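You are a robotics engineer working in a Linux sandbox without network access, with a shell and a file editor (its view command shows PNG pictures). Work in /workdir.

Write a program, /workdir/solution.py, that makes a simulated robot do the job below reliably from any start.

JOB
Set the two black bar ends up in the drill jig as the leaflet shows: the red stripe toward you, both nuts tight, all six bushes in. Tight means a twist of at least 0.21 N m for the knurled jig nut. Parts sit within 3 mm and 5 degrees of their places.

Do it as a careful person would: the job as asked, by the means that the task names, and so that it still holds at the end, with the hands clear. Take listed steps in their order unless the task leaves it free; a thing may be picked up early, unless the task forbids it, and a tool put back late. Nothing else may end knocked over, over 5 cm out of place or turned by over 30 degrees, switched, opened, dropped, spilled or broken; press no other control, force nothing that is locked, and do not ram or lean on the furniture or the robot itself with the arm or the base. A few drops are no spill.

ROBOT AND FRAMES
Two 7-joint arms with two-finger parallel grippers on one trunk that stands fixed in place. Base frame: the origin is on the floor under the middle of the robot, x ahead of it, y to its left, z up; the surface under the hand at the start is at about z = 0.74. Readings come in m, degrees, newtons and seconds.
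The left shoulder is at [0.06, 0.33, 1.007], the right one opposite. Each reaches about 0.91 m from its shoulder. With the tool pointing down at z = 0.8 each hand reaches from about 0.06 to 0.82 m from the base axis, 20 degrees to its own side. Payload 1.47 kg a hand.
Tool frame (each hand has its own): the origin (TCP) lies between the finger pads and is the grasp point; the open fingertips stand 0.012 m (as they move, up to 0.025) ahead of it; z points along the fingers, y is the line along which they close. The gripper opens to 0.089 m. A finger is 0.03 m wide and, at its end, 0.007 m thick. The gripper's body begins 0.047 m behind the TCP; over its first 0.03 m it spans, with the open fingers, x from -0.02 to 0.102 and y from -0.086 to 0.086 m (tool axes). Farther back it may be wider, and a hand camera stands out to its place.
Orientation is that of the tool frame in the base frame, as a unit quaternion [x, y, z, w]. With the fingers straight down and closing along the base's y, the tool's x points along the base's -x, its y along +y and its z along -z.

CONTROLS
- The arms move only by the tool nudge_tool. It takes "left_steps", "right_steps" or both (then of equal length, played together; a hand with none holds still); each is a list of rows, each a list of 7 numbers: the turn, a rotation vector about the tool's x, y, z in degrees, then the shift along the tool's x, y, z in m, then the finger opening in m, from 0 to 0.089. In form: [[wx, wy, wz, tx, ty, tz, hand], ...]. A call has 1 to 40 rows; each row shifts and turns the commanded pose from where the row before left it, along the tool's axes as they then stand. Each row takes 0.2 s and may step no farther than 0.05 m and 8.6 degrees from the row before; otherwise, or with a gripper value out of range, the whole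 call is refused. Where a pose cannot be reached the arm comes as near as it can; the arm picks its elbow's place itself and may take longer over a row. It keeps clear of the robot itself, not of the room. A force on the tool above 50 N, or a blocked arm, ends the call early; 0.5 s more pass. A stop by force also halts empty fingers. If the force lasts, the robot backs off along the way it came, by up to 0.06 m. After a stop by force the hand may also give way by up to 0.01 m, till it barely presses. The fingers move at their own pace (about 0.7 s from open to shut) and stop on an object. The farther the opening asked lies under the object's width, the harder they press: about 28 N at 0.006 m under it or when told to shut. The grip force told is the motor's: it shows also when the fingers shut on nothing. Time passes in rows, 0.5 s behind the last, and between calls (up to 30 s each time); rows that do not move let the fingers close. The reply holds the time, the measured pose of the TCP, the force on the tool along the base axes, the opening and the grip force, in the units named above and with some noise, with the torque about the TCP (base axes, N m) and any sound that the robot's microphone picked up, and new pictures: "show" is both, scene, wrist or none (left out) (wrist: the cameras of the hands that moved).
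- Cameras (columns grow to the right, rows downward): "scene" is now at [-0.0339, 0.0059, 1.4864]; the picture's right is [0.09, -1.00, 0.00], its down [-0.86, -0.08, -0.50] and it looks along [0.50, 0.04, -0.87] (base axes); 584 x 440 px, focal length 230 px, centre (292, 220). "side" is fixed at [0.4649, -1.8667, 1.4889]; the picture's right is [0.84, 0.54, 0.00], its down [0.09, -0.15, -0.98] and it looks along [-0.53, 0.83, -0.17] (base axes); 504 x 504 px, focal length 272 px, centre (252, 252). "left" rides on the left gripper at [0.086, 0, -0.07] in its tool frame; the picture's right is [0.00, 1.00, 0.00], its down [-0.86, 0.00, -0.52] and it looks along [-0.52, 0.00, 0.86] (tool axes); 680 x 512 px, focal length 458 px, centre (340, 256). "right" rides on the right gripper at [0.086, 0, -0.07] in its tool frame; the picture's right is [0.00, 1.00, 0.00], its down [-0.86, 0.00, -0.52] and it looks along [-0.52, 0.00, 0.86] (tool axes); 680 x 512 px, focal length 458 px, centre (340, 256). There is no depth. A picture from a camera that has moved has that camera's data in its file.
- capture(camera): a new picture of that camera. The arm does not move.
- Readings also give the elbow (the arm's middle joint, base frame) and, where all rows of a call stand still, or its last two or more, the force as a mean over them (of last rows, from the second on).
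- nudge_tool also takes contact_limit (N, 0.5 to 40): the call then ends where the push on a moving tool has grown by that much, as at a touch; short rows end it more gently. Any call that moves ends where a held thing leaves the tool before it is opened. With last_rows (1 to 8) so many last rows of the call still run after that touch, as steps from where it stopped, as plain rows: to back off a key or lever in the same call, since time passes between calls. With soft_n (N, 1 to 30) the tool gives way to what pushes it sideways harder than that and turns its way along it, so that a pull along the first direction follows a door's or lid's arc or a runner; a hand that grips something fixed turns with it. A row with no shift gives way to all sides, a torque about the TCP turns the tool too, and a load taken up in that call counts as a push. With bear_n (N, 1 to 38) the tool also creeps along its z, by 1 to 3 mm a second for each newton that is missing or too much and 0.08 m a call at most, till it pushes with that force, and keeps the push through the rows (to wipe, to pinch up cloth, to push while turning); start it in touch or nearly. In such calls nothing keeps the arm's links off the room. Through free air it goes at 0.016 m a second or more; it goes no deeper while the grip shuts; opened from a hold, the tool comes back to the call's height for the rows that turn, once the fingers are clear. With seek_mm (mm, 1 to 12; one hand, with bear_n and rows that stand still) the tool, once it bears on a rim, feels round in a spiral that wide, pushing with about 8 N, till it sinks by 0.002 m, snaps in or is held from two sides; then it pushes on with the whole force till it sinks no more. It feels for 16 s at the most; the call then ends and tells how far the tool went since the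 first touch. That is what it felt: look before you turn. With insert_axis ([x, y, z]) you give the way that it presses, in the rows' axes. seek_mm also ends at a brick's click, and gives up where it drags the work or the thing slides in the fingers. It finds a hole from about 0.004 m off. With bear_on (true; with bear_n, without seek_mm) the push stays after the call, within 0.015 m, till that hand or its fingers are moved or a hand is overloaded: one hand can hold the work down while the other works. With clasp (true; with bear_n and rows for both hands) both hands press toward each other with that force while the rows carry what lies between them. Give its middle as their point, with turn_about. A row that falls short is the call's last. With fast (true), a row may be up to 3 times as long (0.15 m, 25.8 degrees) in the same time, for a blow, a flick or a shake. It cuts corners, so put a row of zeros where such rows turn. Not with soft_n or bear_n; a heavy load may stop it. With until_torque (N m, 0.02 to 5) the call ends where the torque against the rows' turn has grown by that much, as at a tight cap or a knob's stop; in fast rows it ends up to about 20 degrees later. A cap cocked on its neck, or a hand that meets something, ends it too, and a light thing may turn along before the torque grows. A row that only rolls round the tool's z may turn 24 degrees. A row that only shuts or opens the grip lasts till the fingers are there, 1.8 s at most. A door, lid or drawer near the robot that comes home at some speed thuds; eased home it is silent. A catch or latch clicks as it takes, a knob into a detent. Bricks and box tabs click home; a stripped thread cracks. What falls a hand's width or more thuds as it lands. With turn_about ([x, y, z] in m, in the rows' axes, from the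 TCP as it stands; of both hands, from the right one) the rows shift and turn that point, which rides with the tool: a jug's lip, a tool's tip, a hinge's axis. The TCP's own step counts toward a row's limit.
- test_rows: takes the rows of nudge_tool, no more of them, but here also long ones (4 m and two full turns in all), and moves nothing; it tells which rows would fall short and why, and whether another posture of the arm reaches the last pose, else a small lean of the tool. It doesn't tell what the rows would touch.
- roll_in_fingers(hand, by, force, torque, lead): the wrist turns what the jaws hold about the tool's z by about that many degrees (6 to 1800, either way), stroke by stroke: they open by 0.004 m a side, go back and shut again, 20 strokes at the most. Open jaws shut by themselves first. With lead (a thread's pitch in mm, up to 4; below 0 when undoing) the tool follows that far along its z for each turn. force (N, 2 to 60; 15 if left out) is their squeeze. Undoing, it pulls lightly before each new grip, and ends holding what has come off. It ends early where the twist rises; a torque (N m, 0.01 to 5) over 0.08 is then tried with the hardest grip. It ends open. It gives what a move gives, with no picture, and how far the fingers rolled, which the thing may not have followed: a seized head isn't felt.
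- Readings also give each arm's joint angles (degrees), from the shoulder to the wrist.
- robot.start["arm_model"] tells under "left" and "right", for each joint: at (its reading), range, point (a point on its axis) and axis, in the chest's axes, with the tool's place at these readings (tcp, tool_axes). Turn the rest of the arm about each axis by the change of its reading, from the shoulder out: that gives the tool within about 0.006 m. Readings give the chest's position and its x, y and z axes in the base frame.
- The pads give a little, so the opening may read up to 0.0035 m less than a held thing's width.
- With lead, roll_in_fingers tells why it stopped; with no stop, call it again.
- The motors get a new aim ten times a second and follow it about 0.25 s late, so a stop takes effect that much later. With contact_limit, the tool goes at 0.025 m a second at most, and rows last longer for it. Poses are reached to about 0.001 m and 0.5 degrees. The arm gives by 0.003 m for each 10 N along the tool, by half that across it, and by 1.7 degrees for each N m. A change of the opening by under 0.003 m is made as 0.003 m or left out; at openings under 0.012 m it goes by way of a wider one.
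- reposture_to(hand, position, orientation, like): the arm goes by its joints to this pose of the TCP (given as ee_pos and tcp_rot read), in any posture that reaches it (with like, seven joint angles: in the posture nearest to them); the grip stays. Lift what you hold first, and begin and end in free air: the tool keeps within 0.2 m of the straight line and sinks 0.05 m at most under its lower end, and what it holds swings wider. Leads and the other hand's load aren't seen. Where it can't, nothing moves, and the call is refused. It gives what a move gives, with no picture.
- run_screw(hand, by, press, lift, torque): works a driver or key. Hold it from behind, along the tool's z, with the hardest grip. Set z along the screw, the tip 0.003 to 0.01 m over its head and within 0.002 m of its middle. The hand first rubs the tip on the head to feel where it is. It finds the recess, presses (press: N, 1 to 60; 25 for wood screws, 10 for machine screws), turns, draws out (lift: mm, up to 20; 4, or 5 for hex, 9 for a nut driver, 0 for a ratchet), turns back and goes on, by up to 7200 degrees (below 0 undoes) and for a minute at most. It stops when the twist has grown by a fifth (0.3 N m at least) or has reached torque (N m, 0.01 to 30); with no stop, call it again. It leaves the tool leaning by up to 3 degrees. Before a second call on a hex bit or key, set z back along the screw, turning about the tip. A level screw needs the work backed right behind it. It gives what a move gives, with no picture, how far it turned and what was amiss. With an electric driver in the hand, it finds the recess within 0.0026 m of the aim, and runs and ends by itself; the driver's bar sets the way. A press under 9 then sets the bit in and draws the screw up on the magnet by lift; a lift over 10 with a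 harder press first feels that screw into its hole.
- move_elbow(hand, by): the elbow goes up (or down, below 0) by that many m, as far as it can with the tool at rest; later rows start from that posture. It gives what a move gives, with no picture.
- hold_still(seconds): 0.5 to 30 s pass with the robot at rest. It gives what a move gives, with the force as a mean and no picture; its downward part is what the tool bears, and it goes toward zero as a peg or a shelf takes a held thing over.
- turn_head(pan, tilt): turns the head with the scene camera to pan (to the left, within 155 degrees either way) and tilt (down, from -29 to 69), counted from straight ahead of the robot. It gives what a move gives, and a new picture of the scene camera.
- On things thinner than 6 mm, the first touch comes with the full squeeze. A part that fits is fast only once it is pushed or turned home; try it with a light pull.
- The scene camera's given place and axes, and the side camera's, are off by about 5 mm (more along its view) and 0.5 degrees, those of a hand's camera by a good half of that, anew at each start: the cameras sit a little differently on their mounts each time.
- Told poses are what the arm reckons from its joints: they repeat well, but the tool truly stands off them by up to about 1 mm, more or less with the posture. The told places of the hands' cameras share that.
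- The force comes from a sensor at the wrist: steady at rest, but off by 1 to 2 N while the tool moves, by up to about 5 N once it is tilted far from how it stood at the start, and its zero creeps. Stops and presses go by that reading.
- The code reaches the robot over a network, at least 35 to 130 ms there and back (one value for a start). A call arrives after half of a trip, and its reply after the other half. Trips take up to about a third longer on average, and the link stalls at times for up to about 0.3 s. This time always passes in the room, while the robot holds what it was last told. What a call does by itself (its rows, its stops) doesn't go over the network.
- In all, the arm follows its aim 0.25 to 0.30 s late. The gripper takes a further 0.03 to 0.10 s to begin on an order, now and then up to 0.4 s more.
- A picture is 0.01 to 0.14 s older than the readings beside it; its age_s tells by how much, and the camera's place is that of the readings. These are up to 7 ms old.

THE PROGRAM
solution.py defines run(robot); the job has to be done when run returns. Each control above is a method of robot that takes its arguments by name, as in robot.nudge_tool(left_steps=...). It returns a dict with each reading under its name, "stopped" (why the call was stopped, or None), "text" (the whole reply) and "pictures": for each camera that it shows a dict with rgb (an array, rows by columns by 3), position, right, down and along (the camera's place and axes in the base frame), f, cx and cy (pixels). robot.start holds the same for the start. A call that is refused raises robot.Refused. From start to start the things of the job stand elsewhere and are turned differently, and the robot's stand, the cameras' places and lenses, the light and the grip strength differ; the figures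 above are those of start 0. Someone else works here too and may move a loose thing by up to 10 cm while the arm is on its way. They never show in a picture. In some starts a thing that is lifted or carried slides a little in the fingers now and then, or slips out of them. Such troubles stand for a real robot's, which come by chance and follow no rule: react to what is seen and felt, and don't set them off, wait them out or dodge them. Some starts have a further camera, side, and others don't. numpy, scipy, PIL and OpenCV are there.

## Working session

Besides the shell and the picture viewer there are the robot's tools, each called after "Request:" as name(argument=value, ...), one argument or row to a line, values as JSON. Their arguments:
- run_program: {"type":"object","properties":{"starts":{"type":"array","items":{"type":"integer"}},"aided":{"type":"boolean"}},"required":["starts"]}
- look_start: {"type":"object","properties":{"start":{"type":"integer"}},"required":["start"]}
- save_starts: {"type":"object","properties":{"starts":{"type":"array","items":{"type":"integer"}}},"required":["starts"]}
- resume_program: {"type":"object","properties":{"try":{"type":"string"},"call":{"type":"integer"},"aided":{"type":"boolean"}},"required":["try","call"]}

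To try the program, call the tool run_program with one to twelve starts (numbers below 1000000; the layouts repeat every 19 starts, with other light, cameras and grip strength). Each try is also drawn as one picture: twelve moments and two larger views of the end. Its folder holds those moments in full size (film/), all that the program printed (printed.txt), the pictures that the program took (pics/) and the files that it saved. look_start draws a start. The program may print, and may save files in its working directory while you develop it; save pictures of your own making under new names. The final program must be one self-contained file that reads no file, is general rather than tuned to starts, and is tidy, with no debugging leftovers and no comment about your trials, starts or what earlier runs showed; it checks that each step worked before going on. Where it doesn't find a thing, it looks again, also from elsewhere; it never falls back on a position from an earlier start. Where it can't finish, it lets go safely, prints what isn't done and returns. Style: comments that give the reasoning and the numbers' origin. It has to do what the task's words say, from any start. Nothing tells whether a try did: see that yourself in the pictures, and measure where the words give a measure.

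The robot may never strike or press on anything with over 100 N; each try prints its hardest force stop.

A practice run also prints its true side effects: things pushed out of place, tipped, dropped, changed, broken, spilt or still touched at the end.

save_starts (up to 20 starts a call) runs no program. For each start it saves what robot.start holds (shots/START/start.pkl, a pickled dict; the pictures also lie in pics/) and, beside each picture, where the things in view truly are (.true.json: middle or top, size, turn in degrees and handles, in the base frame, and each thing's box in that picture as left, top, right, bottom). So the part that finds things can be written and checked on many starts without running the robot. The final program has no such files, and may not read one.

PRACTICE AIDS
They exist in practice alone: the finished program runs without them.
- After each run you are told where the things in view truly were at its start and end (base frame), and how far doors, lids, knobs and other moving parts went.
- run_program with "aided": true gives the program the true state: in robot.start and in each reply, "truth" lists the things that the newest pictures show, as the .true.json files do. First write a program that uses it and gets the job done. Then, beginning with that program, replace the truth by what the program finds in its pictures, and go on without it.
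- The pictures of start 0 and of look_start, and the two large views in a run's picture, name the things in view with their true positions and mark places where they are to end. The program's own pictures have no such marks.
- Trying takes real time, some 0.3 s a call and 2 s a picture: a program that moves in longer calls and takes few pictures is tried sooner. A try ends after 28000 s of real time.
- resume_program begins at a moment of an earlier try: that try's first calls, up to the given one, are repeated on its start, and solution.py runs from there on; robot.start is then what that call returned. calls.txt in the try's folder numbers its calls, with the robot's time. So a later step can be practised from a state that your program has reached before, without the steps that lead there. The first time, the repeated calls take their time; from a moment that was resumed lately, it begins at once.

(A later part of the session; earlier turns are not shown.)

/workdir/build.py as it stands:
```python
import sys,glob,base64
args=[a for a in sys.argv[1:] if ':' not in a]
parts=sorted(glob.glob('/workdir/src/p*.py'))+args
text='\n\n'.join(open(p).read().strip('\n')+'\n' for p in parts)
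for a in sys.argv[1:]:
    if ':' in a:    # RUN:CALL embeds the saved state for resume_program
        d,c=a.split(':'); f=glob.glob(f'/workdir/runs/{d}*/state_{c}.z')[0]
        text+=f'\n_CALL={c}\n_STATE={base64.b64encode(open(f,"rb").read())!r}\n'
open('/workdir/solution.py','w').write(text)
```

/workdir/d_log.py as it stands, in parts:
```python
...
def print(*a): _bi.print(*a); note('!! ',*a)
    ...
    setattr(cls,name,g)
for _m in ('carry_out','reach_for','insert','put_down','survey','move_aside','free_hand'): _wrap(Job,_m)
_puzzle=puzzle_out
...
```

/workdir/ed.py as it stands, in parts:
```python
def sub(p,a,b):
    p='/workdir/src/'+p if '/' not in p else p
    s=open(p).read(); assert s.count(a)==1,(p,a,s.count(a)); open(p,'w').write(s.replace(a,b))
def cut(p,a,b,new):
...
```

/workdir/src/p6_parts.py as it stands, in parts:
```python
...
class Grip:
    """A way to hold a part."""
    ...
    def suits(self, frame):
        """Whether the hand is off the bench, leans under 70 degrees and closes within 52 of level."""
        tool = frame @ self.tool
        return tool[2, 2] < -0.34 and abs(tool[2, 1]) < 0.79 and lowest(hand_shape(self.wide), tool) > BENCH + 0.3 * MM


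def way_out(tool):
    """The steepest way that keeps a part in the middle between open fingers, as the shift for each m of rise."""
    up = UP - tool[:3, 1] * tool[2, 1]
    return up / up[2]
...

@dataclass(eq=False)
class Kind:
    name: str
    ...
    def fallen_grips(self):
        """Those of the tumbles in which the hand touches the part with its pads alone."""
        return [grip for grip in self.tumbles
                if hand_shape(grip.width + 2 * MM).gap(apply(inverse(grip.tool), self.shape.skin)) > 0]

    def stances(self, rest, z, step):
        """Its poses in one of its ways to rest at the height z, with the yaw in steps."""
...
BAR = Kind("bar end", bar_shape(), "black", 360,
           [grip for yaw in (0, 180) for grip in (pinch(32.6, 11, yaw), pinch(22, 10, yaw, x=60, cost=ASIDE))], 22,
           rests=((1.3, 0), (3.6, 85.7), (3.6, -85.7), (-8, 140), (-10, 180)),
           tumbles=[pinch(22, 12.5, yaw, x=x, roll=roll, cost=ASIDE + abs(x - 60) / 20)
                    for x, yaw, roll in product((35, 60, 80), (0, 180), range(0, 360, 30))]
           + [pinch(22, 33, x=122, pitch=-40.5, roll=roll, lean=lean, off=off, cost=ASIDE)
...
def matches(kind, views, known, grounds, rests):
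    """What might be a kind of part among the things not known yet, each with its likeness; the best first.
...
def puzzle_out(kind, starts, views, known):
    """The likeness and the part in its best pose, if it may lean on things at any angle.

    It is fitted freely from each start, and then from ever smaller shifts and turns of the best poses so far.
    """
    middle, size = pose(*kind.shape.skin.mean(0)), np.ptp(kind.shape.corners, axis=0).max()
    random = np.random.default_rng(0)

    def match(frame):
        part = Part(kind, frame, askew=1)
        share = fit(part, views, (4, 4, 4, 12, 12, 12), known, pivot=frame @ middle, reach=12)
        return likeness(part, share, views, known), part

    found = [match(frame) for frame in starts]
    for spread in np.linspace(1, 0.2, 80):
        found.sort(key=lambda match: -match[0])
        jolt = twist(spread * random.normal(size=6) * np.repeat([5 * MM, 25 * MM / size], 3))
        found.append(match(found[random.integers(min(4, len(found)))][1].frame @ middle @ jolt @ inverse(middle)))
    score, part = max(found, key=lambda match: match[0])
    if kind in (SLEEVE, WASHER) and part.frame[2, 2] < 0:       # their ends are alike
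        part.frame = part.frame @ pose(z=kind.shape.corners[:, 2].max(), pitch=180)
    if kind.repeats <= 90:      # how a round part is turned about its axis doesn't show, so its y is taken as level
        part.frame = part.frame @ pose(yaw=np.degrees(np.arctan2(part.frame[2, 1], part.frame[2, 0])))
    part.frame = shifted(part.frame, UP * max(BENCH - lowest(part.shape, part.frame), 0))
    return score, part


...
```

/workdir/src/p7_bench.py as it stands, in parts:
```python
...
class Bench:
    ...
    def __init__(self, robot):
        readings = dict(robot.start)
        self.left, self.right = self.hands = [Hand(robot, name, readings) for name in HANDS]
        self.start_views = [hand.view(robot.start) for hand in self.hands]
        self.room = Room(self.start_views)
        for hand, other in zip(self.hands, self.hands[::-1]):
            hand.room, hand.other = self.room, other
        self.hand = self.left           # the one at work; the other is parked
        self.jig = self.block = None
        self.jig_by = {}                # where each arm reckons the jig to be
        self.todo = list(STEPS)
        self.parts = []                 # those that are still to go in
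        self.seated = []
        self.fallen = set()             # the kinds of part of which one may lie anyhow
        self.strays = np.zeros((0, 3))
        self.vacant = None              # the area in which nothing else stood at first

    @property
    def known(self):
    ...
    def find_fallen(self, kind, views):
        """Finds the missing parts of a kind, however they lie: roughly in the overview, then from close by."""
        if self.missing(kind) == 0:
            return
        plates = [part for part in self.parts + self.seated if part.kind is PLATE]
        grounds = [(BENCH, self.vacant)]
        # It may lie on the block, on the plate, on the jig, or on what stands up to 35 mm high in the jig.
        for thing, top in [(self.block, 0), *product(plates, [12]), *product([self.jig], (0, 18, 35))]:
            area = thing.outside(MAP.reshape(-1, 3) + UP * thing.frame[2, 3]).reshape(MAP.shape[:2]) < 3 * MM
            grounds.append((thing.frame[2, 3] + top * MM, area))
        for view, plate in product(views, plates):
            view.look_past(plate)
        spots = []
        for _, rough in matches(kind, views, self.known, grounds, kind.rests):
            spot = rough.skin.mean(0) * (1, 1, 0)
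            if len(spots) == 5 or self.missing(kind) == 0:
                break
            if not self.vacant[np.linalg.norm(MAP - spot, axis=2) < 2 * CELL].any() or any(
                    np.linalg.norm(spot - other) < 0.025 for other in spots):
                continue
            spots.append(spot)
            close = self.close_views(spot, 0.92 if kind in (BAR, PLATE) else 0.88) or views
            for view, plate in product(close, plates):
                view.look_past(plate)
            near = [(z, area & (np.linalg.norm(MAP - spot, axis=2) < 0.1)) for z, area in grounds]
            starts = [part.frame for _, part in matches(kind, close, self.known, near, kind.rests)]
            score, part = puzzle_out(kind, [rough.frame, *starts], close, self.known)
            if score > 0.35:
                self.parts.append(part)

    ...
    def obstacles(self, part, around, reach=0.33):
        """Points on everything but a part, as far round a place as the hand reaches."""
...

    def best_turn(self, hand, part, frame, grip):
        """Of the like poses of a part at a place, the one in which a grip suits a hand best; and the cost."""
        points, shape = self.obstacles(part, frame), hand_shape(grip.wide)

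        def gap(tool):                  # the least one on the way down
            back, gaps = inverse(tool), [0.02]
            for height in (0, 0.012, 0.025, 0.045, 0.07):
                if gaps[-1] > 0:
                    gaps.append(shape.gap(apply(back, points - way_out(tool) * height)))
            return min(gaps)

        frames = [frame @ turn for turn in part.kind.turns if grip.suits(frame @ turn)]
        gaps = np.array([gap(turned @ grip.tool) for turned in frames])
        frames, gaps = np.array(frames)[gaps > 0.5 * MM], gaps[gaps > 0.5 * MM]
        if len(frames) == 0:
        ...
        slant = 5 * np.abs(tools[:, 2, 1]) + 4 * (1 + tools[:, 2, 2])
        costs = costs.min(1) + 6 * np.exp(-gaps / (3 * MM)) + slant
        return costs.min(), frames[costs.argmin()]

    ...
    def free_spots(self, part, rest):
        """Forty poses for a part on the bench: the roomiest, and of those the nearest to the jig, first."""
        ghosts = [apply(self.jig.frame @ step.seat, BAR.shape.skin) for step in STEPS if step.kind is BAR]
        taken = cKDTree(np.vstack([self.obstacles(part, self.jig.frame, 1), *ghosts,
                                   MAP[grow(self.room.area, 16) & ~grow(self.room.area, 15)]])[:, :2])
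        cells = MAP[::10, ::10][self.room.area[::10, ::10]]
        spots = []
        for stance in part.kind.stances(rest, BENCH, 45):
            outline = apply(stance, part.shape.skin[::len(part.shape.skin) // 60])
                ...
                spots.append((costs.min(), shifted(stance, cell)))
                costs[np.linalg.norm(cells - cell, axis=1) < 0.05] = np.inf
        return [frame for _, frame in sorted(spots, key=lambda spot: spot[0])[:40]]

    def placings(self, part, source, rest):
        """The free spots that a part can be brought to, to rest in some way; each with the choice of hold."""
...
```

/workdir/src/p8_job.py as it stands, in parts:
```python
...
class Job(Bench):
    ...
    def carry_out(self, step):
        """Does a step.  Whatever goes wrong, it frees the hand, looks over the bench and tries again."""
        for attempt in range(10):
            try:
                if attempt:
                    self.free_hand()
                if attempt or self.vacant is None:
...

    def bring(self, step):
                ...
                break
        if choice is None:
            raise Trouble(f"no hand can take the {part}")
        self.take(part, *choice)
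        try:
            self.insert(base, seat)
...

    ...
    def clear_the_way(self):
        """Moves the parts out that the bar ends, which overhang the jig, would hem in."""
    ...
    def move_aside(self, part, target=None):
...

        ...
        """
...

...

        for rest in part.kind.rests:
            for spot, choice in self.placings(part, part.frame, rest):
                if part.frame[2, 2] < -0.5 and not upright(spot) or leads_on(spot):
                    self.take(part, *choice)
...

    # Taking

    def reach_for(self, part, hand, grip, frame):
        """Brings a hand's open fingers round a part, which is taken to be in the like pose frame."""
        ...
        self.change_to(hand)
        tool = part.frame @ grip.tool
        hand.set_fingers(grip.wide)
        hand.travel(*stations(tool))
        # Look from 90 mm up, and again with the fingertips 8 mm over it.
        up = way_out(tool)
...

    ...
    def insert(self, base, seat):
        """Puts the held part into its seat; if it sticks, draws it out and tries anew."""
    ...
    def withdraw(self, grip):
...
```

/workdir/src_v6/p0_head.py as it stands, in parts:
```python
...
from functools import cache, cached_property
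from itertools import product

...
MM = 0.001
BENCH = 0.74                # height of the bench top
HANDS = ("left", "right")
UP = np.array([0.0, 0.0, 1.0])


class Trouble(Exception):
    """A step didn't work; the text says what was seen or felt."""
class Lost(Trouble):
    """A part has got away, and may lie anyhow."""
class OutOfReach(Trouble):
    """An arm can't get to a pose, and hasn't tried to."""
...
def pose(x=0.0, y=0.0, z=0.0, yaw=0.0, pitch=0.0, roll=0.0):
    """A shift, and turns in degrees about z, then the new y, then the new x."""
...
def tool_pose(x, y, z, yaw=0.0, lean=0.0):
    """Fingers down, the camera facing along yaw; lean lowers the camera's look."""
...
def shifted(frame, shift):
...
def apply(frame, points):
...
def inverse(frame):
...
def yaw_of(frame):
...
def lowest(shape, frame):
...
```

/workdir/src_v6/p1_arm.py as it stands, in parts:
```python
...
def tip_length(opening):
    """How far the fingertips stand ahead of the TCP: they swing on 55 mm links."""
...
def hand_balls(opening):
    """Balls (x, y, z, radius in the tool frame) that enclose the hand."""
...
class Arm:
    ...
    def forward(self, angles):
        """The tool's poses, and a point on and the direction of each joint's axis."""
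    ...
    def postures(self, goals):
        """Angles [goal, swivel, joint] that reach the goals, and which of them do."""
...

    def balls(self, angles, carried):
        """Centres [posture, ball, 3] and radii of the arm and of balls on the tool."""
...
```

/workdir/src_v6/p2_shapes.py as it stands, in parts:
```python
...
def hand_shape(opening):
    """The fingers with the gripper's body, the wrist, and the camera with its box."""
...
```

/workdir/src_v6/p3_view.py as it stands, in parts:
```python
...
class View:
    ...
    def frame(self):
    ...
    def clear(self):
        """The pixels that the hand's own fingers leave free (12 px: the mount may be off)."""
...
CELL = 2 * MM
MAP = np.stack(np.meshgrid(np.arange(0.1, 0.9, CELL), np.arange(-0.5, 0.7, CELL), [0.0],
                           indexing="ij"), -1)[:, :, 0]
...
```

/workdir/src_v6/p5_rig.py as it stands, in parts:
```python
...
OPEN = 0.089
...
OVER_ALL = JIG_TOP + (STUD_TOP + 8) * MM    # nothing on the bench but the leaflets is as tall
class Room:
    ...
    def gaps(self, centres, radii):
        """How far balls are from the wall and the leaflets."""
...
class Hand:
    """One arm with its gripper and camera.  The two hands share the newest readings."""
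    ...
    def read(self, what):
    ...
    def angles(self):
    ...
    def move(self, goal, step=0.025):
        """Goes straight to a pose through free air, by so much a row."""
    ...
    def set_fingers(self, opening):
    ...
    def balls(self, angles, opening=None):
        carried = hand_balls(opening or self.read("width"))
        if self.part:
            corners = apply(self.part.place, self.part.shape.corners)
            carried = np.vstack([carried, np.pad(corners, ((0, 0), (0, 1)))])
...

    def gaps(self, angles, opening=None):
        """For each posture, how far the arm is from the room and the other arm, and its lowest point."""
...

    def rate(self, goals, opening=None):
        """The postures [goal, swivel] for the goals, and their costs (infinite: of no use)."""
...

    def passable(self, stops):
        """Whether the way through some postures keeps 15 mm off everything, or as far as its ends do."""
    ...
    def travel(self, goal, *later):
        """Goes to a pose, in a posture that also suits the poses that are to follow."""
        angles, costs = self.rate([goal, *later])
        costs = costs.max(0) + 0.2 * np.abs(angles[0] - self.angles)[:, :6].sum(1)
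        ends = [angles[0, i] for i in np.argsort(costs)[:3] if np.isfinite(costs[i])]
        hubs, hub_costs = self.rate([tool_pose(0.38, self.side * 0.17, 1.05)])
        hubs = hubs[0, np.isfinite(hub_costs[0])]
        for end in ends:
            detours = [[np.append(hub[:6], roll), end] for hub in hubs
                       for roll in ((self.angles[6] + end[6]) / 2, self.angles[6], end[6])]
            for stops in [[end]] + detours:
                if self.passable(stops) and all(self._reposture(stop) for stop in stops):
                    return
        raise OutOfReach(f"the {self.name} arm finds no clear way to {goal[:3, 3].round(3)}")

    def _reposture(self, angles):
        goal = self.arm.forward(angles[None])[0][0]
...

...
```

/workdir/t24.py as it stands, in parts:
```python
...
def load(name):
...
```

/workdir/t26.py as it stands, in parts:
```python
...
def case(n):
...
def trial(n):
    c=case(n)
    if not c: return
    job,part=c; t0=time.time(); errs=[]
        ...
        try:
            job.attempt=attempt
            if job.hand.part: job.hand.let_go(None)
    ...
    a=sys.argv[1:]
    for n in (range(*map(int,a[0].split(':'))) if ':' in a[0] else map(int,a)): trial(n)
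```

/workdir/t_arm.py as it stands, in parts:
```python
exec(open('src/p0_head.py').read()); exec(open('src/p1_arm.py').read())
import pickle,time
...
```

View /workdir/v/a.png

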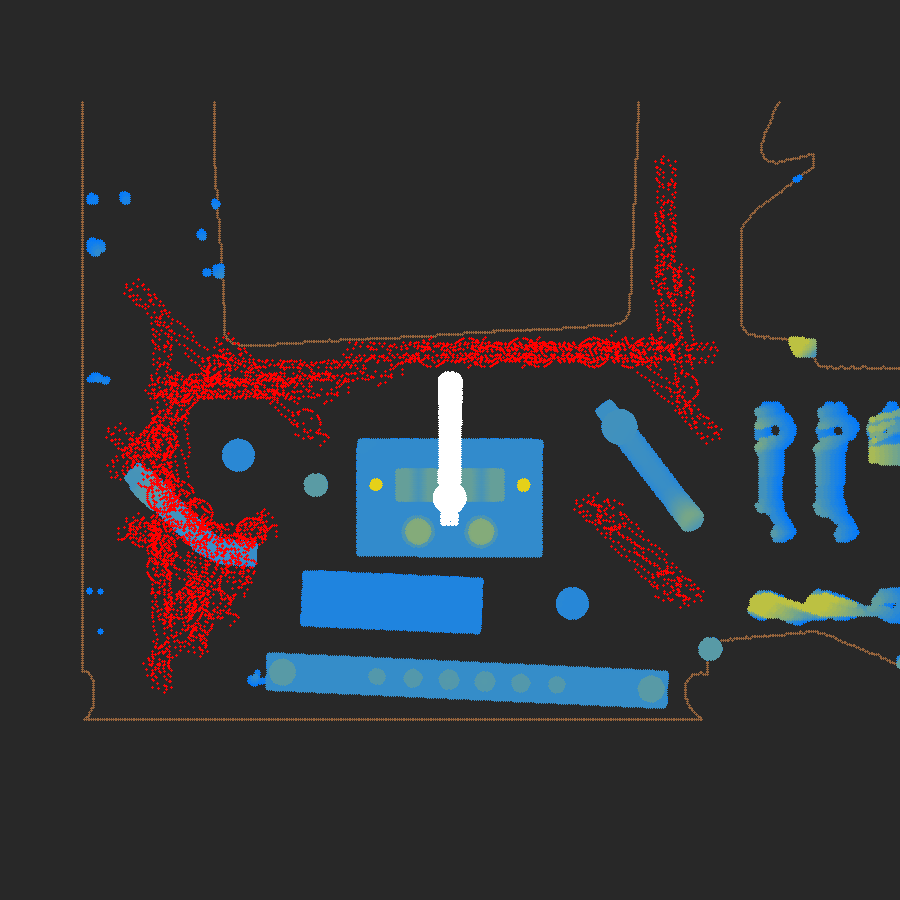

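```bash
cd /workdir && cat ed.py && cp -r src src_v6b && cat > /tmp/e1.py <<'E'
import sys; sys.path.insert(0,'/workdir')
def sub(f,a,b):
    p='/workdir/src/'+f; s=open(p).read(); assert s.count(a)==1,(f,a,s.count(a)); open(p,'w').write(s.replace(a,b))
sub('p5_rig.py','''            detours = [[np.append(hub[:6], roll), end] for hub in hubs
                       for roll in ((self.angles[6] + end[6]) / 2, self.angles[6], end[6])]
''','''            # A detour leads over a high place, where the wrist can roll without swinging anything low.
            first, last = self.angles[6], end[6]
            detours = [[np.append(hub[:6], roll) for roll in rolls] + [end]
                       for rolls in ([(first + last) / 2], [first], [last], [first, last]) for hub in hubs]
''')
sub('p6_parts.py','''@dataclass(eq=False)
class Kind:''','''def nips(part):
    """Grips that get no more than a corner of the pads round some of a part as it lies; the deepest first."""
    skin, grips = part.skin, []
    square = cv2.minAreaRect(skin[:, :2].astype(np.float32))[2]
    for yaw, lean in product(square + np.arange(0, 360, 15), (0, 10, -10, 20, -20, 40, -40, 60, -60)):
        # The pads are 30 mm wide, and their lower corner stays 1 mm over what the part lies on.
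        height = skin[:, 2].min() + (1 + 15 * abs(np.sin(np.radians(lean)))) * MM
        ahead = pose(yaw=yaw)[:3, 0]
        along = skin @ ahead
        for out in np.array([9, 6, 3, 0, -4, -9]) * MM:
            for place in (along.min() - out, along.max() + out):
                tips = shifted(tool_pose(0, 0, height, yaw, lean), place * ahead)
                x, y, z = apply(inverse(tips), skin).T
                inset = np.minimum(15 * MM - np.abs(x), -z)
                if inset.max() < 3 * MM:
                    continue
                low, high = y[inset > -MM].min(), y[inset > -MM].max()
                depth = min(inset[np.abs(y - side) < 0.5 * MM].max() for side in (low, high))
                width = np.ceil((high - low) / MM) * MM
                if depth > 2 * MM and 8 * MM < width < OPEN - 7 * MM:
                    tool = inverse(part.frame) @ tips @ pose(y=(low + high) / 2, z=-tip_length(width))
                    grips.append(Grip(width, tool, pose(), abs(lean) / 20 - min(depth / MM, 7)))
    return sorted(grips, key=lambda grip: grip.cost)


@dataclass(eq=False)
class Kind:''')
sub('p6_parts.py','''        return tool[2, 2] < -0.34 and abs(tool[2, 1]) < 0.79 and lowest(hand_shape(self.wide), tool) > BENCH + 0.3 * MM
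''','''        return tool[2, 2] < -0.34 and abs(tool[2, 1]) < 0.79 and lowest(hand_shape(self.wide), tool) > BENCH + 0.3 * MM

    def clears(self, shape):
        """Whether the hand touches the part with its pads alone."""
        return hand_shape(self.width + 2 * MM).gap(apply(inverse(self.tool), shape.skin)) > 0
''')
sub('p6_parts.py','''        """Those of the tumbles in which the hand touches the part with its pads alone."""
        return [grip for grip in self.tumbles
                if hand_shape(grip.width + 2 * MM).gap(apply(inverse(grip.tool), self.shape.skin)) > 0]
''','''        return [grip for grip in self.tumbles if grip.clears(self.shape)]
''')
sub('p7_bench.py','''        self.vacant = None              # the area in which nothing else stood at first
''','''        self.vacant = None              # the area in which nothing else stood at first
        self.whim = 0                   # after setbacks costs are varied by so much, so that other ways get a turn
''')
sub('p7_bench.py','''            starts = [part.frame for _, part in matches(kind, close, self.known, near, kind.rests)]
            score, part = puzzle_out(kind, [rough.frame, *starts], close, self.known)
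''','''            resting = matches(kind, close, self.known, near, kind.rests)
            score, part = puzzle_out(kind, [rough.frame, *(part.frame for _, part in resting)], close, self.known)
            if resting and resting[0][0] > score - 0.03:        # then it lies flat, which tells its tilt best
                score, part = resting[0]
''')
sub('p7_bench.py','''    def best_turn(self, hand, part, frame, grip):
''','''    def best_turn(self, hand, part, frame, grip, turns=None):
''')
sub('p7_bench.py','''for turn in part.kind.turns if grip.suits(frame @ turn)]''','''for turn in turns or part.kind.turns if grip.suits(frame @ turn)]''')
sub('p7_bench.py','''        costs = costs.min(1) + 6 * np.exp(-gaps / (3 * MM)) + slant
''','''        costs = costs.min(1) + 6 * np.exp(-gaps / (3 * MM)) + slant + self.whim * RANDOM.random(len(tools))
''')
sub('p7_bench.py','''        """Forty poses for a part on the bench: the roomiest, and of those the nearest to the jig, first."""''',
'''        """Poses for a part on the bench: the roomiest, and of those the nearest to the jig, first."""''')
sub('p7_bench.py','''        taken = cKDTree(np.vstack([self.obstacles(part, self.jig.frame, 1), *ghosts,
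''','''        taken = cKDTree(np.vstack([self.obstacles(part, self.jig.frame, 1), *ghosts, self.room.leaflets.data,
''')
sub('p7_bench.py','part.kind.stances(rest, BENCH, 45)','part.kind.stances(rest, BENCH, 30)')
sub('p7_bench.py','''axis=1) < 0.05] = np.inf
        return [frame for _, frame in sorted(spots, key=lambda spot: spot[0])[:40]]
''','''axis=1) < 0.035] = np.inf
        return [frame for _, frame in sorted(spots, key=lambda spot: spot[0])[:200]]
''')
open('/workdir/src/p7_bench.py','a').write('''
    def ways_to_drag(self, part):
        """Shifts along the bench that give a part at least 8 mm more room, the roomiest first."""
        points = np.vstack([self.obstacles(part, part.frame), self.room.leaflets.data,
                            MAP[np.abs(MAP[..., 1] - self.room.wall) < CELL]])
        around, beside = cKDTree(points), cKDTree(points[:, :2])
        skin, bench = part.skin[::len(part.skin) // 300 + 1], cKDTree(MAP[self.room.area][:, :2])
        near, room = around.query(skin)[0].min(), beside.query(skin[:, :2])[0].min()
        ways = []
        for yaw, length in product(range(0, 360, 15), np.array([15, 25, 40, 60]) * MM):
            shift = pose(yaw=yaw)[:3, 0] * length
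            gain = beside.query((skin + shift)[:, :2])[0].min() - room
            if (gain > 8 * MM and bench.query((skin.mean(0) + shift)[:2])[0] < CELL
                    and around.query(np.linspace(skin, skin + shift, 9))[0].min() > min(near, 4 * MM) - MM):
                ways.append((0.2 * length - gain, shift))
        return [shift for _, shift in sorted(ways, key=lambda way: way[0])]
''')
sub('p8_job.py','''        for attempt in range(10):
            try:
''','''        for attempt in range(10):
            self.whim = np.clip(attempt - 2, 0, 4)
            try:
''')
sub('p8_job.py','''        if choice is None:
            raise Trouble(f"no hand can take the {part}")
''','''        if choice is None:
            self.drag_out(part)
            raise Lost(f"the {part} was hemmed in, and has been dragged out")
''')
sub('p8_job.py','''        for rest in part.kind.rests:
            for spot, choice in self.placings(part, part.frame, rest):
''','''        for rest in part.kind.rests:
            for spot, choice in islice(self.placings(part, part.frame, rest), 30):
''')
sub('p8_job.py','''    # Taking
''','''    def drag_out(self, part):
        """Slides a part into the open by any bit that the fingers can get at; it may turn between them."""
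        ways = self.ways_to_drag(part)
        for grip, hand in product(nips(part) if ways else [], self.hands):
            def serves(shift):
                return np.isfinite(self.best_turn(hand, part, shifted(part.frame, shift), grip, [pose()])[0])

            if grip.clears(part.shape) and serves(np.zeros(3)):
                for shift in filter(serves, ways):
                    self.reach_for(part, hand, grip, part.frame)
                    hand.set_fingers(0)
                    hand.feel(shifted(hand.aim, shift), 3 * MM, 8)
                    return self.withdraw(grip)
        raise Trouble(f"no hand can take the {part}")

    # Taking
''')
sub('p8_job.py','''        tool = part.frame @ grip.tool
        hand.move(shifted(tool, up * over))
''','''        tool = part.frame @ grip.tool
        tool = shifted(tool, up * max(BENCH - lowest(hand_shape(grip.wide), tool), 0))
        hand.move(shifted(tool, up * over))
''')
sub('p0_head.py','from itertools import product','from itertools import islice, product')
sub('p0_head.py','''UP = np.array([0.0, 0.0, 1.0])
''','''UP = np.array([0.0, 0.0, 1.0])
RANDOM = np.random.default_rng(0)
''')
sub('p6_parts.py','''    random = np.random.default_rng(0)
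''','')
sub('p6_parts.py','spread * random.normal','spread * RANDOM.normal')
sub('p6_parts.py','found[random.integers','found[RANDOM.integers')
E
python3 /tmp/e1.py && python3 - <<'E'
s=open('/workdir/t2.py').read()
s=s.replace("    line=''\n","""    line=''; whim=0
    def drag_out(s,part):
        class Stop(Exception): pass
        for h in s.hands:
            h.set_fingers=lambda w:0
            def feel(goal,*a,h=h):
                d=goal[:3,3]-h.aim[:3,3]; part.frame=shifted(part.frame,d); s.line+=' drag(%d,%d)'%tuple(d[:2]*1e3)
            h.feel=feel
        rf=s.reach_for
        def reach(part,hand,grip,frame):
            T=frame@grip.tool; s.line+=' nip:%s w%d lean%d cost%.1f'%(hand.name[0],grip.width*1e3,round(np.degrees(np.arccos(-T[2,2]))),grip.cost); s.nip=apply(T,hand_shape(grip.wide).skin); rf(part,hand,grip,frame)
        s.reach_for=reach
        try: Job.drag_out(s,part)
        finally:
            del s.reach_for
            for h in s.hands: del h.set_fingers,h.feel
""",1)
open('/workdir/t2.py','w').write(s)
s=open('/workdir/t26.py').read()
s=s.replace("    c=case(n)\n","""    if isinstance(n,str):
        job=load(n[1:]); job.line=''; job.about=n; kind=job.todo[0].kind; part=max((p for p in job.parts if p.kind is kind),key=lambda p:p.frame[1,3]); c=job,part
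    else: c=case(n)
""").replace("map(int,a)","[x if x[0]=='s' else int(x) for x in a]").replace("job.attempt=attempt","job.whim=max(attempt-2,0)")
open('/workdir/t26.py','w').write(s)
E
export OPENBLAS_NUM_THREADS=1; (python3 t26.py s58 s69 61 119 139 177 227 > o1.txt 2>&1 & python3 t26.py s62a s62b 73 169 239 43 198 > o2.txt 2>&1; wait; cat o1.txt o2.txt)
```

```text
def sub(p,a,b):
    p='/workdir/src/'+p if '/' not in p else p
    s=open(p).read(); assert s.count(a)==1,(p,a,s.count(a)); open(p,'w').write(s.replace(a,b))
def cut(p,a,b,new):
    p='/workdir/src/'+p if '/' not in p else p
    s=open(p).read(); i=s.index(a); j=s.index(b,i) if b else len(s); open(p,'w').write(s[:i]+new+s[j:])
/workdir/t2.py:14: RuntimeWarning: invalid value encountered in arccos
  T=frame@grip.tool; s.line+=' nip:%s w%d lean%d cost%.1f'%(hand.name[0],grip.width*1e3,round(np.degrees(np.arccos(-T[2,2]))),grip.cost); s.nip=apply(T,hand_shape(grip.wide).skin); rf(part,hand,grip,frame)
Traceback (most recent call last):
  File "/workdir/t26.py", line 52, in <module>
    for n in (range(*map(int,a[0].split(':'))) if ':' in a[0] else [x if x[0]=='s' else int(x) for x in a]): trial(n)
                                                                                                             ~~~~~^^^
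  File "/workdir/t26.py", line 45, in trial
    job.bring(job.todo[0]); res='ok'; break
    ~~~~~~~~~^^^^^^^^^^^^^
  File "/workdir/src/p8_job.py", line 49, in bring
    self.drag_out(part)
    ~~~~~~~~~~~~~^^^^^^
  File "/workdir/t2.py", line 16, in drag_out
    try: Job.drag_out(s,part)
         ~~~~~~~~~~~~^^^^^^^^
  File "/workdir/src/p8_job.py", line 161, in drag_out
    self.reach_for(part, hand, grip, part.frame)
    ~~~~~~~~~~~~~~^^^^^^^^^^^^^^^^^^^^^^^^^^^^^^
  File "/workdir/t2.py", line 14, in reach
    T=frame@grip.tool; s.line+=' nip:%s w%d lean%d cost%.1f'%(hand.name[0],grip.width*1e3,round(np.degrees(np.arccos(-T[2,2]))),grip.cost); s.nip=apply(T,hand_shape(grip.wide).skin); rf(part,hand,grip,frame)
                                                                                          ~~~~~^^^^^^^^^^^^^^^^^^^^^^^^^^^^^^^^
ValueError: cannot convert float NaN to integer
s62a ok  bar:lL60>(280,360) bar:lL60>(580,280) bar:l2 ['the left arm finds no clear way to [0.41'] 6s
s62b ok  bar:rL61>(460,400) bar:l2  4s
73 L9 fell middle bush (90, 0) (427,126) gap 5 ok  nip:l w15 lean10 cost-3.9 drag(-51,30) mid:lL5>(380,120 side) mid:lL65>(380,120) mid:l3 ['the middle bush was hemmed in, and has b'] 22s
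169 L9 fell large bush (90, 0) (324,85) gap 1 ok  nip:l w25 lean0 cost-7.0 drag(51,30) lar:lL5>(380,120 side) lar:lL65>(380,120) lar:l3 ['the large bush was hemmed in, and has be'] 18s
239 L0 fell middle bush (90, 0) (426,-11) gap 12 ok  nip:l w21 lean0 cost-7.0 drag(0,-60) mid:rL65>(340,120) mid:r2 ['the middle bush was hemmed in, and has b'] 8s
43 L12 fell washer (0, 0) (298,-49) gap 1 ok  nip:l w23 lean0 cost-3.0 drag(0,-60) was:l1 ['the washer was hemmed in, and has been d'] 4s
198 L15 moved bar end (1.3, 0) (593,361) gap 96 ok  bar:l2  0s
```

```bash
cd /workdir && export OPENBLAS_NUM_THREADS=1 && sed -i 's/np.arccos(-T\[2,2\])/np.arccos(min(1,-T[2,2]))/' t2.py && cat > t28.py <<'E'
from t27 import *
job=load('62a'); job.line=''
_t=Hand.travel
def tr(self,goal,*later):
    try: return _t(self,goal,*later)
    except OutOfReach as e:
        print('from',np.degrees(self.angles).round(),self.tool[:3,3].round(3),'part',self.part,goal[:3,3])
        angles,costs=self.rate([goal,*later]); print(costs.round(1)); c=costs.max(0)
        print([(round(1e3*g.min()),g.argmin()) for g in self.gaps(angles[2])[0]])
        for i in np.flatnonzero(np.isfinite(c)):
            end=angles[0,i]; print('end',np.degrees(end).round())
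            g,h=self.gaps(np.linspace(self.angles,end,25)); print(' gaps',(g.min(1)*1e3).round(),g.argmin(1),'h',(h*1e3).round())
        raise
Hand.travel=tr
try: job.bring(job.todo[0])
except Trouble as e: print(e,job.line)
E
(python3 t26.py s58 s69 61 119 139 177 227 > o1.txt 2>&1 & python3 t28.py > o2.txt 2>&1; wait; cat o1.txt o2.txt)
```

```text
s58 ok  nip:l w57 lean0 cost-7.0 drag(-12,-7) bri:l2 ['the bridge plate was hemmed in, and has '] 3s
s69 ok  nip:l w21 lean10 cost-4.4 drag(0,60) sma:lL4>(380,160 side) sma:lL65>(380,160) sma:l1 ['the small bush was hemmed in, and has be'] 20s
61 L7 fell bridge plate (0, 0) (358,92) gap 6 ok  nut:l0>(460,-119) nip:l w57 lean0 cost-7.0 drag(-28,-28) bri:l6 ['the bridge plate was hemmed in, and has '] 8s
119 L18 fell bridge plate (0, 0) (404,91) gap 9 ok  nip:l w57 lean0 cost-7.0 drag(-28,-28) bri:l6 ['the bridge plate was hemmed in, and has '] 4s
139 L7 fell bridge plate (0, 0) (354,105) gap 11 ok  nut:l0>(460,-119) nip:l w57 lean0 cost-7.0 drag(-24,6) bri:l6 ['the bridge plate was hemmed in, and has '] 8s
177 L9 moved bridge plate (0, 0) (404,50) gap 8 ok  nip:l w57 lean40 cost-5.0 drag(-20,34) bri:l10 ['the bridge plate was hemmed in, and has '] 4s
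227 L9 fell bridge plate (0, 0) (409,95) gap 2 ok  nip:l w57 lean0 cost-7.0 drag(-28,28) bri:l4 ['the bridge plate was hemmed in, and has '] 3s
from [ 59.  40. -60. 105.  10. 112. 156.] [0.368 0.308 0.91 ] part bar end [0.413  0.3431 0.91  ]
[[1.  1.7 0.8 4.5 0.7 inf 0.7 inf 0.9]
 [inf inf inf inf inf inf inf inf 4.8]
 [1.  1.8 0.7 inf 0.6 inf 0.7 inf 2. ]]
[(61, np.int64(1)), (42, np.int64(4)), (69, np.int64(11)), (-12, np.int64(5)), (70, np.int64(11)), (-77, np.int64(5)), (72, np.int64(11)), (-109, np.int64(5)), (45, np.int64(9))]
end [  73.   62.  -80.  105.   15.  103. -129.]
 gaps [78. 68. 60. 56. 55. 58. 62. 69. 78. 78. 78. 78. 78. 78. 78. 78. 78. 78. 78. 78. 78. 78. 78. 78. 78.] [ 0 64 64 64 64 63 63 63  0  0  0  0  0  0  0  0  0  0  0  0  0  0  0  0  0] h [882. 870. 856. 841. 825. 808. 792. 778. 766. 757. 750. 747. 744. 745. 747. 751. 759. 769. 781. 795. 810. 826. 842. 857. 871.]
the left arm finds no clear way to [0.413 0.343 0.91 ]  bar:lL60>(280,360)
```

```bash
cd /workdir && export OPENBLAS_NUM_THREADS=1 && python3 - <<'E'
from ed import *
sub('p5_rig.py','''        carried = hand_balls(opening or self.read("width"))
        if self.part:
''','''        """The arm with the hand as it is and what it holds, or with the empty hand at some opening."""
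        carried = hand_balls(opening or self.read("width"))
        if self.part and not opening:
''')
sub('p5_rig.py','''    def rate(self, goals, opening=None):''','''    def rate(self, goals, opening):''')
sub('p5_rig.py','''        angles, costs = self.rate([goal, *later])
''','''        opening = self.read("width") + MM
        angles, costs = self.rate([goal, *later], opening)
''')
sub('p5_rig.py','''0.17, 1.05)])
''','''0.17, 1.05)], opening)
''')
E
python3 t26.py s62a s62b; cat > t29.py <<'E'
# bar ends lying on their side anywhere
from t26 import *
import t26
def case2(n):
    rng=np.random.default_rng(n); L=n%19; job=load(f'L{L}_bar'); job.line=''; job.clear_the_way(); job.line=''
    if rng.random()<.5: job.bring(job.todo[0]); del job.todo[0]
    part=max((p for p in job.parts if p.kind is BAR),key=lambda p:p.frame[1,3]); F0=part.frame; mid=BAR.shape.skin.mean(0)
    O=job.obstacles(part,job.jig.frame,1); pts=cKDTree(O[O[:,2]<BENCH+.035][:,:2])
    for _ in range(5000):
        rest=BAR.rests[rng.integers(1,3)]; a=rng.uniform(0,6.3); c=apply(F0,mid)+rng.uniform(0,.12)*np.r_[np.cos(a),np.sin(a),0]
        F=pose(yaw=rng.uniform(0,360))@BAR.stances(rest,BENCH,360)[0]; F=shifted(F,(c-apply(F,mid))*(1,1,0)); sk=apply(F,BAR.shape.skin)
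        ij=((sk-MAP[0,0])[:,:2]/CELL).round().astype(int)
        if (ij>=0).all() and (ij<job.room.area.shape).all() and job.room.area[ij[:,0],ij[:,1]].all() and pts.query(sk[:,:2])[0].min()>.002: break
    part.frame=F
    for o in job.parts:
        if o.kind is BAR and o is not part: o.kind=Kind('x',o.shape,'metal',360,[],0)
    job.line=''; job.about='%d L%d %s (%d,%d) yaw %d gap %.0f'%(n,L,rest,*(part.skin.mean(0)[:2]*1e3),yaw_of(F),pts.query(part.skin[:,:2])[0].min()*1e3)
    return job,part
t26.case=case2
if __name__=='__main__':
    a=sys.argv[1:]
    for n in (range(*map(int,a[0].split(':'))) if ':' in a[0] else map(int,a)): trial(n)
E
(timeout 500 python3 t29.py 0:57:2 > o1.txt 2>&1 & timeout 500 python3 t29.py 1:57:2 > o2.txt 2>&1; wait; cat o1.txt o2.txt | cut -c1-190)
```

```text
s62a ok  bar:lL60>(280,360) bar:lL60>(580,280) bar:l2 ['the left arm finds no clear way to [0.41'] 6s
s62b ok  bar:rL61>(460,400) bar:l2  4s
0 L0 (3.6, -85.7) (477,344) yaw -97 gap 5 ok  bar:lL6>(400,320 side) bar:lL60>(540,-39) bar:l2  17s
2 L2 (3.6, 85.7) (542,-78) yaw -143 gap 64 ok  bar:lL6>(560,0 side) bar:rL60>(560,-19) bar:r0  11s
4 L4 (3.6, -85.7) (522,368) yaw -141 gap 88 ok  bar:lL6>(440,260 side) bar:lL60>(600,340) bar:l0  11s
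6 L6 (3.6, -85.7) (468,355) yaw -4 gap 97 ok  bar:lL6>(640,320 side) bar:rL60>(460,400) bar:l2  49s
8 L8 (3.6, 85.7) (498,-7) yaw -46 gap 18 ok  bar:rL6>(680,0 side) bar:rL60>(560,480) bar:l0  12s
10 L10 (3.6, 85.7) (599,407) yaw 121 gap 39 ok  bar:lL6>(600,280 side) bar:lL60>(540,440) bar:l2  15s
12 L12 (3.6, -85.7) (549,-57) yaw 125 gap 56 ok  bar:lL6>(560,0 side) bar:lL60>(500,-19) bar:l2  10s
14 L14 (3.6, -85.7) (469,468) yaw -10 gap 112 ok  bar:lL6>(480,340 side) bar:lL60>(540,400) bar:l0  12s
16 L16 (3.6, -85.7) (546,272) yaw -136 gap 39 ok  bar:lL6>(560,240 side) bar:lL60>(600,300) bar:l0  26s
18 L18 (3.6, -85.7) (449,-134) yaw -152 gap 12 FAIL  nip:l w22 lean0 cost-7.0 drag(57,15) ['the bar end was hemmed in, and has been ', 'no hand can take the bar end'] 110s
20 L1 (3.6, 85.7) (487,-88) yaw -4 gap 47 ok  bar:lL6>(540,-59 side) bar:lL60>(500,-139) bar:l0  31s
22 L3 (3.6, 85.7) (641,-133) yaw -58 gap 47 ok  bar:lL26>(400,300 side) bar:lL60>(620,320) bar:l0  29s
24 L5 (3.6, -85.7) (440,-190) yaw -156 gap 45 ok  bar:lL6>(560,-99 side) bar:rL60>(500,-119) bar:r0  20s
26 L7 (3.6, -85.7) (609,-151) yaw -67 gap 18 ok  bar:lL31>(500,-99 side) bar:rL60>(340,-79) bar:r2  11s
28 L9 (3.6, -85.7) (397,367) yaw -136 gap 26 ok  bar:lL6>(600,280 side) bar:rL60>(700,-79) bar:r0  33s
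30 L11 (3.6, -85.7) (580,-183) yaw -78 gap 15 ok  bar:lL31>(560,240 side) bar:lL60>(620,-119) bar:r0  16s
32 L13 (3.6, -85.7) (430,-175) yaw -112 gap 6 ok  bar:lL6>(660,260 side) bar:lL60>(640,-39) bar:l2  22s
1 L1 (3.6, -85.7) (578,441) yaw -166 gap 37 ok  bar:lL60>(520,380) bar:l2  4s
3 L3 (3.6, 85.7) (487,-103) yaw 57 gap 4 ok  bar:lL6>(400,300 side) bar:lL60>(620,320) bar:l0  30s
5 L5 (3.6, 85.7) (340,365) yaw 19 gap 75 ok  bar:lL60>(500,380) bar:l0  2s
7 L7 (3.6, -85.7) (471,330) yaw 108 gap 28 ok  bar:lL6>(500,-99 side) bar:rL60>(500,-99) bar:r0  10s
9 L9 (3.6, 85.7) (470,314) yaw -6 gap 64 ok  bar:lL6>(580,300 side) bar:lL60>(540,280) bar:l0  41s
11 L11 (3.6, -85.7) (518,-224) yaw 53 gap 16 ok  bar:lL6>(560,240 side) bar:lL60>(620,-119) bar:r0  16s
13 L13 (3.6, -85.7) (479,301) yaw 27 gap 24 ok  bar:lL6>(660,260 side) bar:lL60>(580,380) bar:l2  21s
15 L15 (3.6, -85.7) (552,352) yaw -154 gap 63 ok  bar:rL60>(660,-119) bar:r2  2s
17 L17 (3.6, 85.7) (519,378) yaw -139 gap 48 ok  bar:rL60>(580,340) bar:l2  2s
19 L0 (3.6, 85.7) (421,-110) yaw 111 gap 35 ok  bar:lL6>(420,-39 side) bar:rL60>(500,-59) bar:r0  7s
21 L2 (3.6, 85.7) (603,389) yaw -132 gap 79 ok  bar:rL60>(600,340) bar:l2  2s
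23 L4 (3.6, 85.7) (522,379) yaw -124 gap 81 ok  bar:rL60>(520,280) bar:l0  2s
25 L6 (3.6, -85.7) (532,-135) yaw 0 gap 46 ok  bar:lL6>(600,-139 side) bar:lL60>(620,-139) bar:r0  20s
27 L8 (3.6, 85.7) (537,512) yaw -24 gap 67 ok  bar:lL60>(620,460) bar:l2  3s
29 L10 (3.6, -85.7) (492,-122) yaw 46 gap 55 ok  bar:lL6>(580,300 side) bar:lL60>(580,-99) bar:l2  31s
31 L12 (3.6, 85.7) (400,451) yaw 63 gap 28 ok  bar:lL6>(380,340 side) bar:lL60>(500,400) bar:l2  11s
33 L14 (3.6, 85.7) (518,-79) yaw -148 gap 70 ok  bar:rL60>(460,-19) bar:r0  2s
35 L16 (3.6, 85.7) (589,-129) yaw -33 gap 33 ok  bar:lL31>(580,-99 side) bar:rL60>(560,-119) bar:r0  17s
37 L18 (3.6, -85.7) (433,448) yaw 23 gap 35 ok  bar:lL6>(400,400 side) bar:lL60>(740,-119) bar:rL60>(620,0) bar:r0 ['the left arm finds no clear way to [ 0.6'] 41s
39 L1 (3.6, -85.7) (494,408) yaw 82 gap 82 ok  bar:lL6>(580,260 side) bar:rL60>(520,380) bar:l2  20s
41 L3 (3.6, 85.7) (365,354) yaw -50 gap 42 ok  bar:rL60>(560,340) bar:l0  3s
43 L5 (3.6, 85.7) (474,381) yaw -148 gap 40 ok  bar:lL6>(340,340 side) bar:lL60>(500,380) bar:l0  45s
45 L7 (3.6, -85.7) (476,260) yaw -176 gap 3 ok  bar:rL60>(500,-99) bar:r0  3s
47 L9 (3.6, -85.7) (358,313) yaw -11 gap 6 ok  bar:lL60>(700,-79) bar:r2  3s
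49 L11 (3.6, -85.7) (462,-175) yaw -123 gap 4 ok  bar:lL6>(560,240 side) bar:lL60>(620,-119) bar:r0  17s
51 L13 (3.6, -85.7) (466,357) yaw -76 gap 28 ok  bar:lL6>(660,260 side) bar:lL60>(580,380) bar:l2  22s
53 L15 (3.6, -85.7) (477,-185) yaw 108 gap 7 ok  bar:lL6>(640,-99 side) bar:lL60>(600,-119) bar:l2  11s
55 L17 (3.6, -85.7) (564,372) yaw 177 gap 70 ok  bar:rL60>(700,-79) bar:r2  4s
```

```bash
cd /workdir && export OPENBLAS_NUM_THREADS=1 && cat > t28.py <<'E'
from t29 import *
_t=Hand.travel; _p=Hand.passable; LOG=[]
def pa(self,stops):
    S=[self.angles,*stops]; g,h=self.gaps(np.vstack([np.linspace(a,b,25) for a,b in zip(S,S[1:])])); LOG.append((len(stops),np.degrees([s[[0,2,6]] for s in S]).round().tolist(),round(g.min()*1e3),divmod(int(g.min(1).argmin()),25),int(g.min(0).argmin()),round(h.min()*1e3),divmod(int(h.argmin()),25)))
    return _p(self,stops)
Hand.passable=pa
def tr(self,goal,*later):
    LOG.clear()
    try: return _t(self,goal,*later)
    except OutOfReach as e:
        print('from',np.degrees(self.angles).round(),self.tool[:3,3].round(3),'part',self.part,goal[:3,3],OVER_ALL)
        for l in LOG[:40:3]: print(l)
        raise
Hand.travel=tr
trial('s62a'); trial(37)
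E
python3 t28.py
```

```text
from [ 59.  40. -60. 105.  10. 112. 156.] [0.368 0.308 0.91 ] part bar end [0.413  0.3431 0.91  ] 0.839
(1, [[59.0, -60.0, 156.0], [73.0, -80.0, -129.0]], 55, (0, 4), 64, 744, (0, 12))
(2, [[59.0, -60.0, 156.0], [27.0, 0.0, 156.0], [73.0, -80.0, -129.0]], 19, (0, 24), 4, 713, (1, 13))
(2, [[59.0, -60.0, 156.0], [2.0, 20.0, -129.0], [73.0, -80.0, -129.0]], 45, (0, 21), 1, 743, (0, 8))
s62a ok  bar:lL60>(280,360) bar:lL60>(580,280) bar:l2 ['the left arm finds no clear way to [0.41'] 7s
from [ 98.  16. -60. 130. -28.  87. 150.] [0.368 0.265 0.91 ] part bar end [ 0.6164 -0.1719  0.91  ] 0.839
(1, [[98.0, -60.0, 150.0], [48.0, 0.0, -142.0]], 2, (0, 22), 64, 758, (0, 14))
(2, [[98.0, -60.0, 150.0], [51.0, -20.0, 4.0], [48.0, 0.0, -142.0]], 1, (1, 22), 64, 773, (0, 11))
(2, [[98.0, -60.0, 150.0], [51.0, -20.0, 150.0], [48.0, 0.0, -142.0]], 1, (1, 22), 63, 826, (0, 11))
(2, [[98.0, -60.0, 150.0], [51.0, -20.0, -142.0], [48.0, 0.0, -142.0]], 1, (1, 21), 42, 745, (0, 9))
(3, [[98.0, -60.0, 150.0], [51.0, -20.0, 150.0], [51.0, -20.0, -142.0], [48.0, 0.0, -142.0]], 1, (2, 21), 42, 826, (0, 11))
(2, [[98.0, -60.0, 150.0], [2.0, 20.0, 3.0], [62.0, -20.0, -145.0]], 1, (1, 22), 45, 761, (0, 10))
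(2, [[98.0, -60.0, 150.0], [2.0, 20.0, 150.0], [62.0, -20.0, -145.0]], 2, (1, 22), 43, 810, (0, 10))
(2, [[98.0, -60.0, 150.0], [2.0, 20.0, -145.0], [62.0, -20.0, -145.0]], 1, (1, 18), 66, 734, (0, 8))
(3, [[98.0, -60.0, 150.0], [2.0, 20.0, 150.0], [2.0, 20.0, -145.0], [62.0, -20.0, -145.0]], 1, (2, 18), 66, 810, (0, 10))
(2, [[98.0, -60.0, 150.0], [27.0, 0.0, 4.0], [34.0, 20.0, -141.0]], 1, (1, 21), 66, 764, (0, 11))
(2, [[98.0, -60.0, 150.0], [27.0, 0.0, 150.0], [34.0, 20.0, -141.0]], 2, (1, 21), 65, 816, (0, 11))
(2, [[98.0, -60.0, 150.0], [27.0, 0.0, -141.0], [34.0, 20.0, -141.0]], 1, (1, 20), 66, 737, (0, 9))
(3, [[98.0, -60.0, 150.0], [27.0, 0.0, 150.0], [27.0, 0.0, -141.0], [34.0, 20.0, -141.0]], 1, (2, 20), 66, 816, (0, 11))
37 L18 (3.6, -85.7) (433,448) yaw 23 gap 35 ok  bar:lL6>(400,400 side) bar:lL60>(740,-119) bar:rL60>(620,0) bar:r0 ['the left arm finds no clear way to [ 0.6'] 43s
```

```bash
cd /workdir && export OPENBLAS_NUM_THREADS=1 && python3 - <<'E'
from ed import *
cut('p5_rig.py','''        hubs, hub_costs = self.rate(''','''        raise OutOfReach(f"the {self.name} arm finds''','''        for end in ends:
            for stops in self.routes(end):
                if self.passable(stops) and all(self._reposture(stop) for stop in stops):
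                    return
''')
sub('p5_rig.py','''    def _reposture(self, angles):''','''    def routes(self, end):
        """Ways to a posture: straight, over a high place where the wrist can roll freely, and those from higher up."""
        yield [end]
        hubs, costs = self.rate([tool_pose(0.38, self.side * 0.17, 1.05)], OPEN)
        first, last = self.angles[6], end[6]
        detours = [[np.append(hub[:6], roll) for roll in rolls] for hub in hubs[np.isfinite(costs)]
                   for rolls in ([(first + last) / 2], [first], [last], [first, last])]
        yield from ([*stops, end] for stops in detours)
        yield from ([self.arm.lifted(self.angles), *stops, self.arm.lifted(end), end] for stops in [[], *detours])

    def _reposture(self, angles):''')
sub('p5_rig.py','''        opening = self.read("width") + MM
        angles, costs = self.rate([goal, *later], opening)
''','''        angles, costs = self.rate([goal, *later], self.read("width") + MM)
''')
sub('p5_rig.py','''        ends = [angles[0, i] for i in np.argsort(costs)[:3] if np.isfinite(costs[i])]
        for end in ends:
''','''        for end in [angles[0, i] for i in np.argsort(costs)[:3] if np.isfinite(costs[i])]:
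''')
sub('p1_arm.py','''    def balls(self, angles, carried):''','''    def lifted(self, posture):
        """A like posture with the tool 0.15 m higher, or the same one if there is none."""
        angles, good = self.postures([shifted(self.forward(posture[None])[0][0], UP * 0.15)])
        return min(angles[good], key=lambda other: np.abs(other - posture).sum(), default=posture)

    def balls(self, angles, carried):''')
E
sed -n '/def travel/,/def _reposture/p' src/p5_rig.py; python3 t28.py
```

```text
    def travel(self, goal, *later):
        """Goes to a pose, in a posture that also suits the poses that are to follow."""
        angles, costs = self.rate([goal, *later], self.read("width") + MM)
        costs = costs.max(0) + 0.2 * np.abs(angles[0] - self.angles)[:, :6].sum(1)
        for end in [angles[0, i] for i in np.argsort(costs)[:3] if np.isfinite(costs[i])]:
            for stops in self.routes(end):
                if self.passable(stops) and all(self._reposture(stop) for stop in stops):
                    return
        raise OutOfReach(f"the {self.name} arm finds no clear way to {goal[:3, 3].round(3)}")

    def routes(self, end):
        """Ways to a posture: straight, over a high place where the wrist can roll freely, and those from higher up."""
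        yield [end]
        hubs, costs = self.rate([tool_pose(0.38, self.side * 0.17, 1.05)], OPEN)
        first, last = self.angles[6], end[6]
        detours = [[np.append(hub[:6], roll) for roll in rolls] for hub in hubs[np.isfinite(costs)]
                   for rolls in ([(first + last) / 2], [first], [last], [first, last])]
        yield from ([*stops, end] for stops in detours)
        yield from ([self.arm.lifted(self.angles), *stops, self.arm.lifted(end), end] for stops in [[], *detours])

    def _reposture(self, angles):
s62a ok  bar:lL60>(280,360) bar:l2  3s
37 L18 (3.6, -85.7) (433,448) yaw 23 gap 35 ok  bar:lL6>(400,400 side) bar:lL60>(740,-119) bar:r0  35s
```

```bash
cd /workdir && export OPENBLAS_NUM_THREADS=1 && sed -i "s/'move_aside','free_hand')/'move_aside','free_hand','drag_out')/" d_log.py && python3 build.py d_log.py && python3 -c "import ast;ast.parse(open('solution.py').read())" && awk 'length>120' src/*.py; nohup python3 t26.py 0:480 > mc1.txt 2>&1 &
```

```text
(no output)
```

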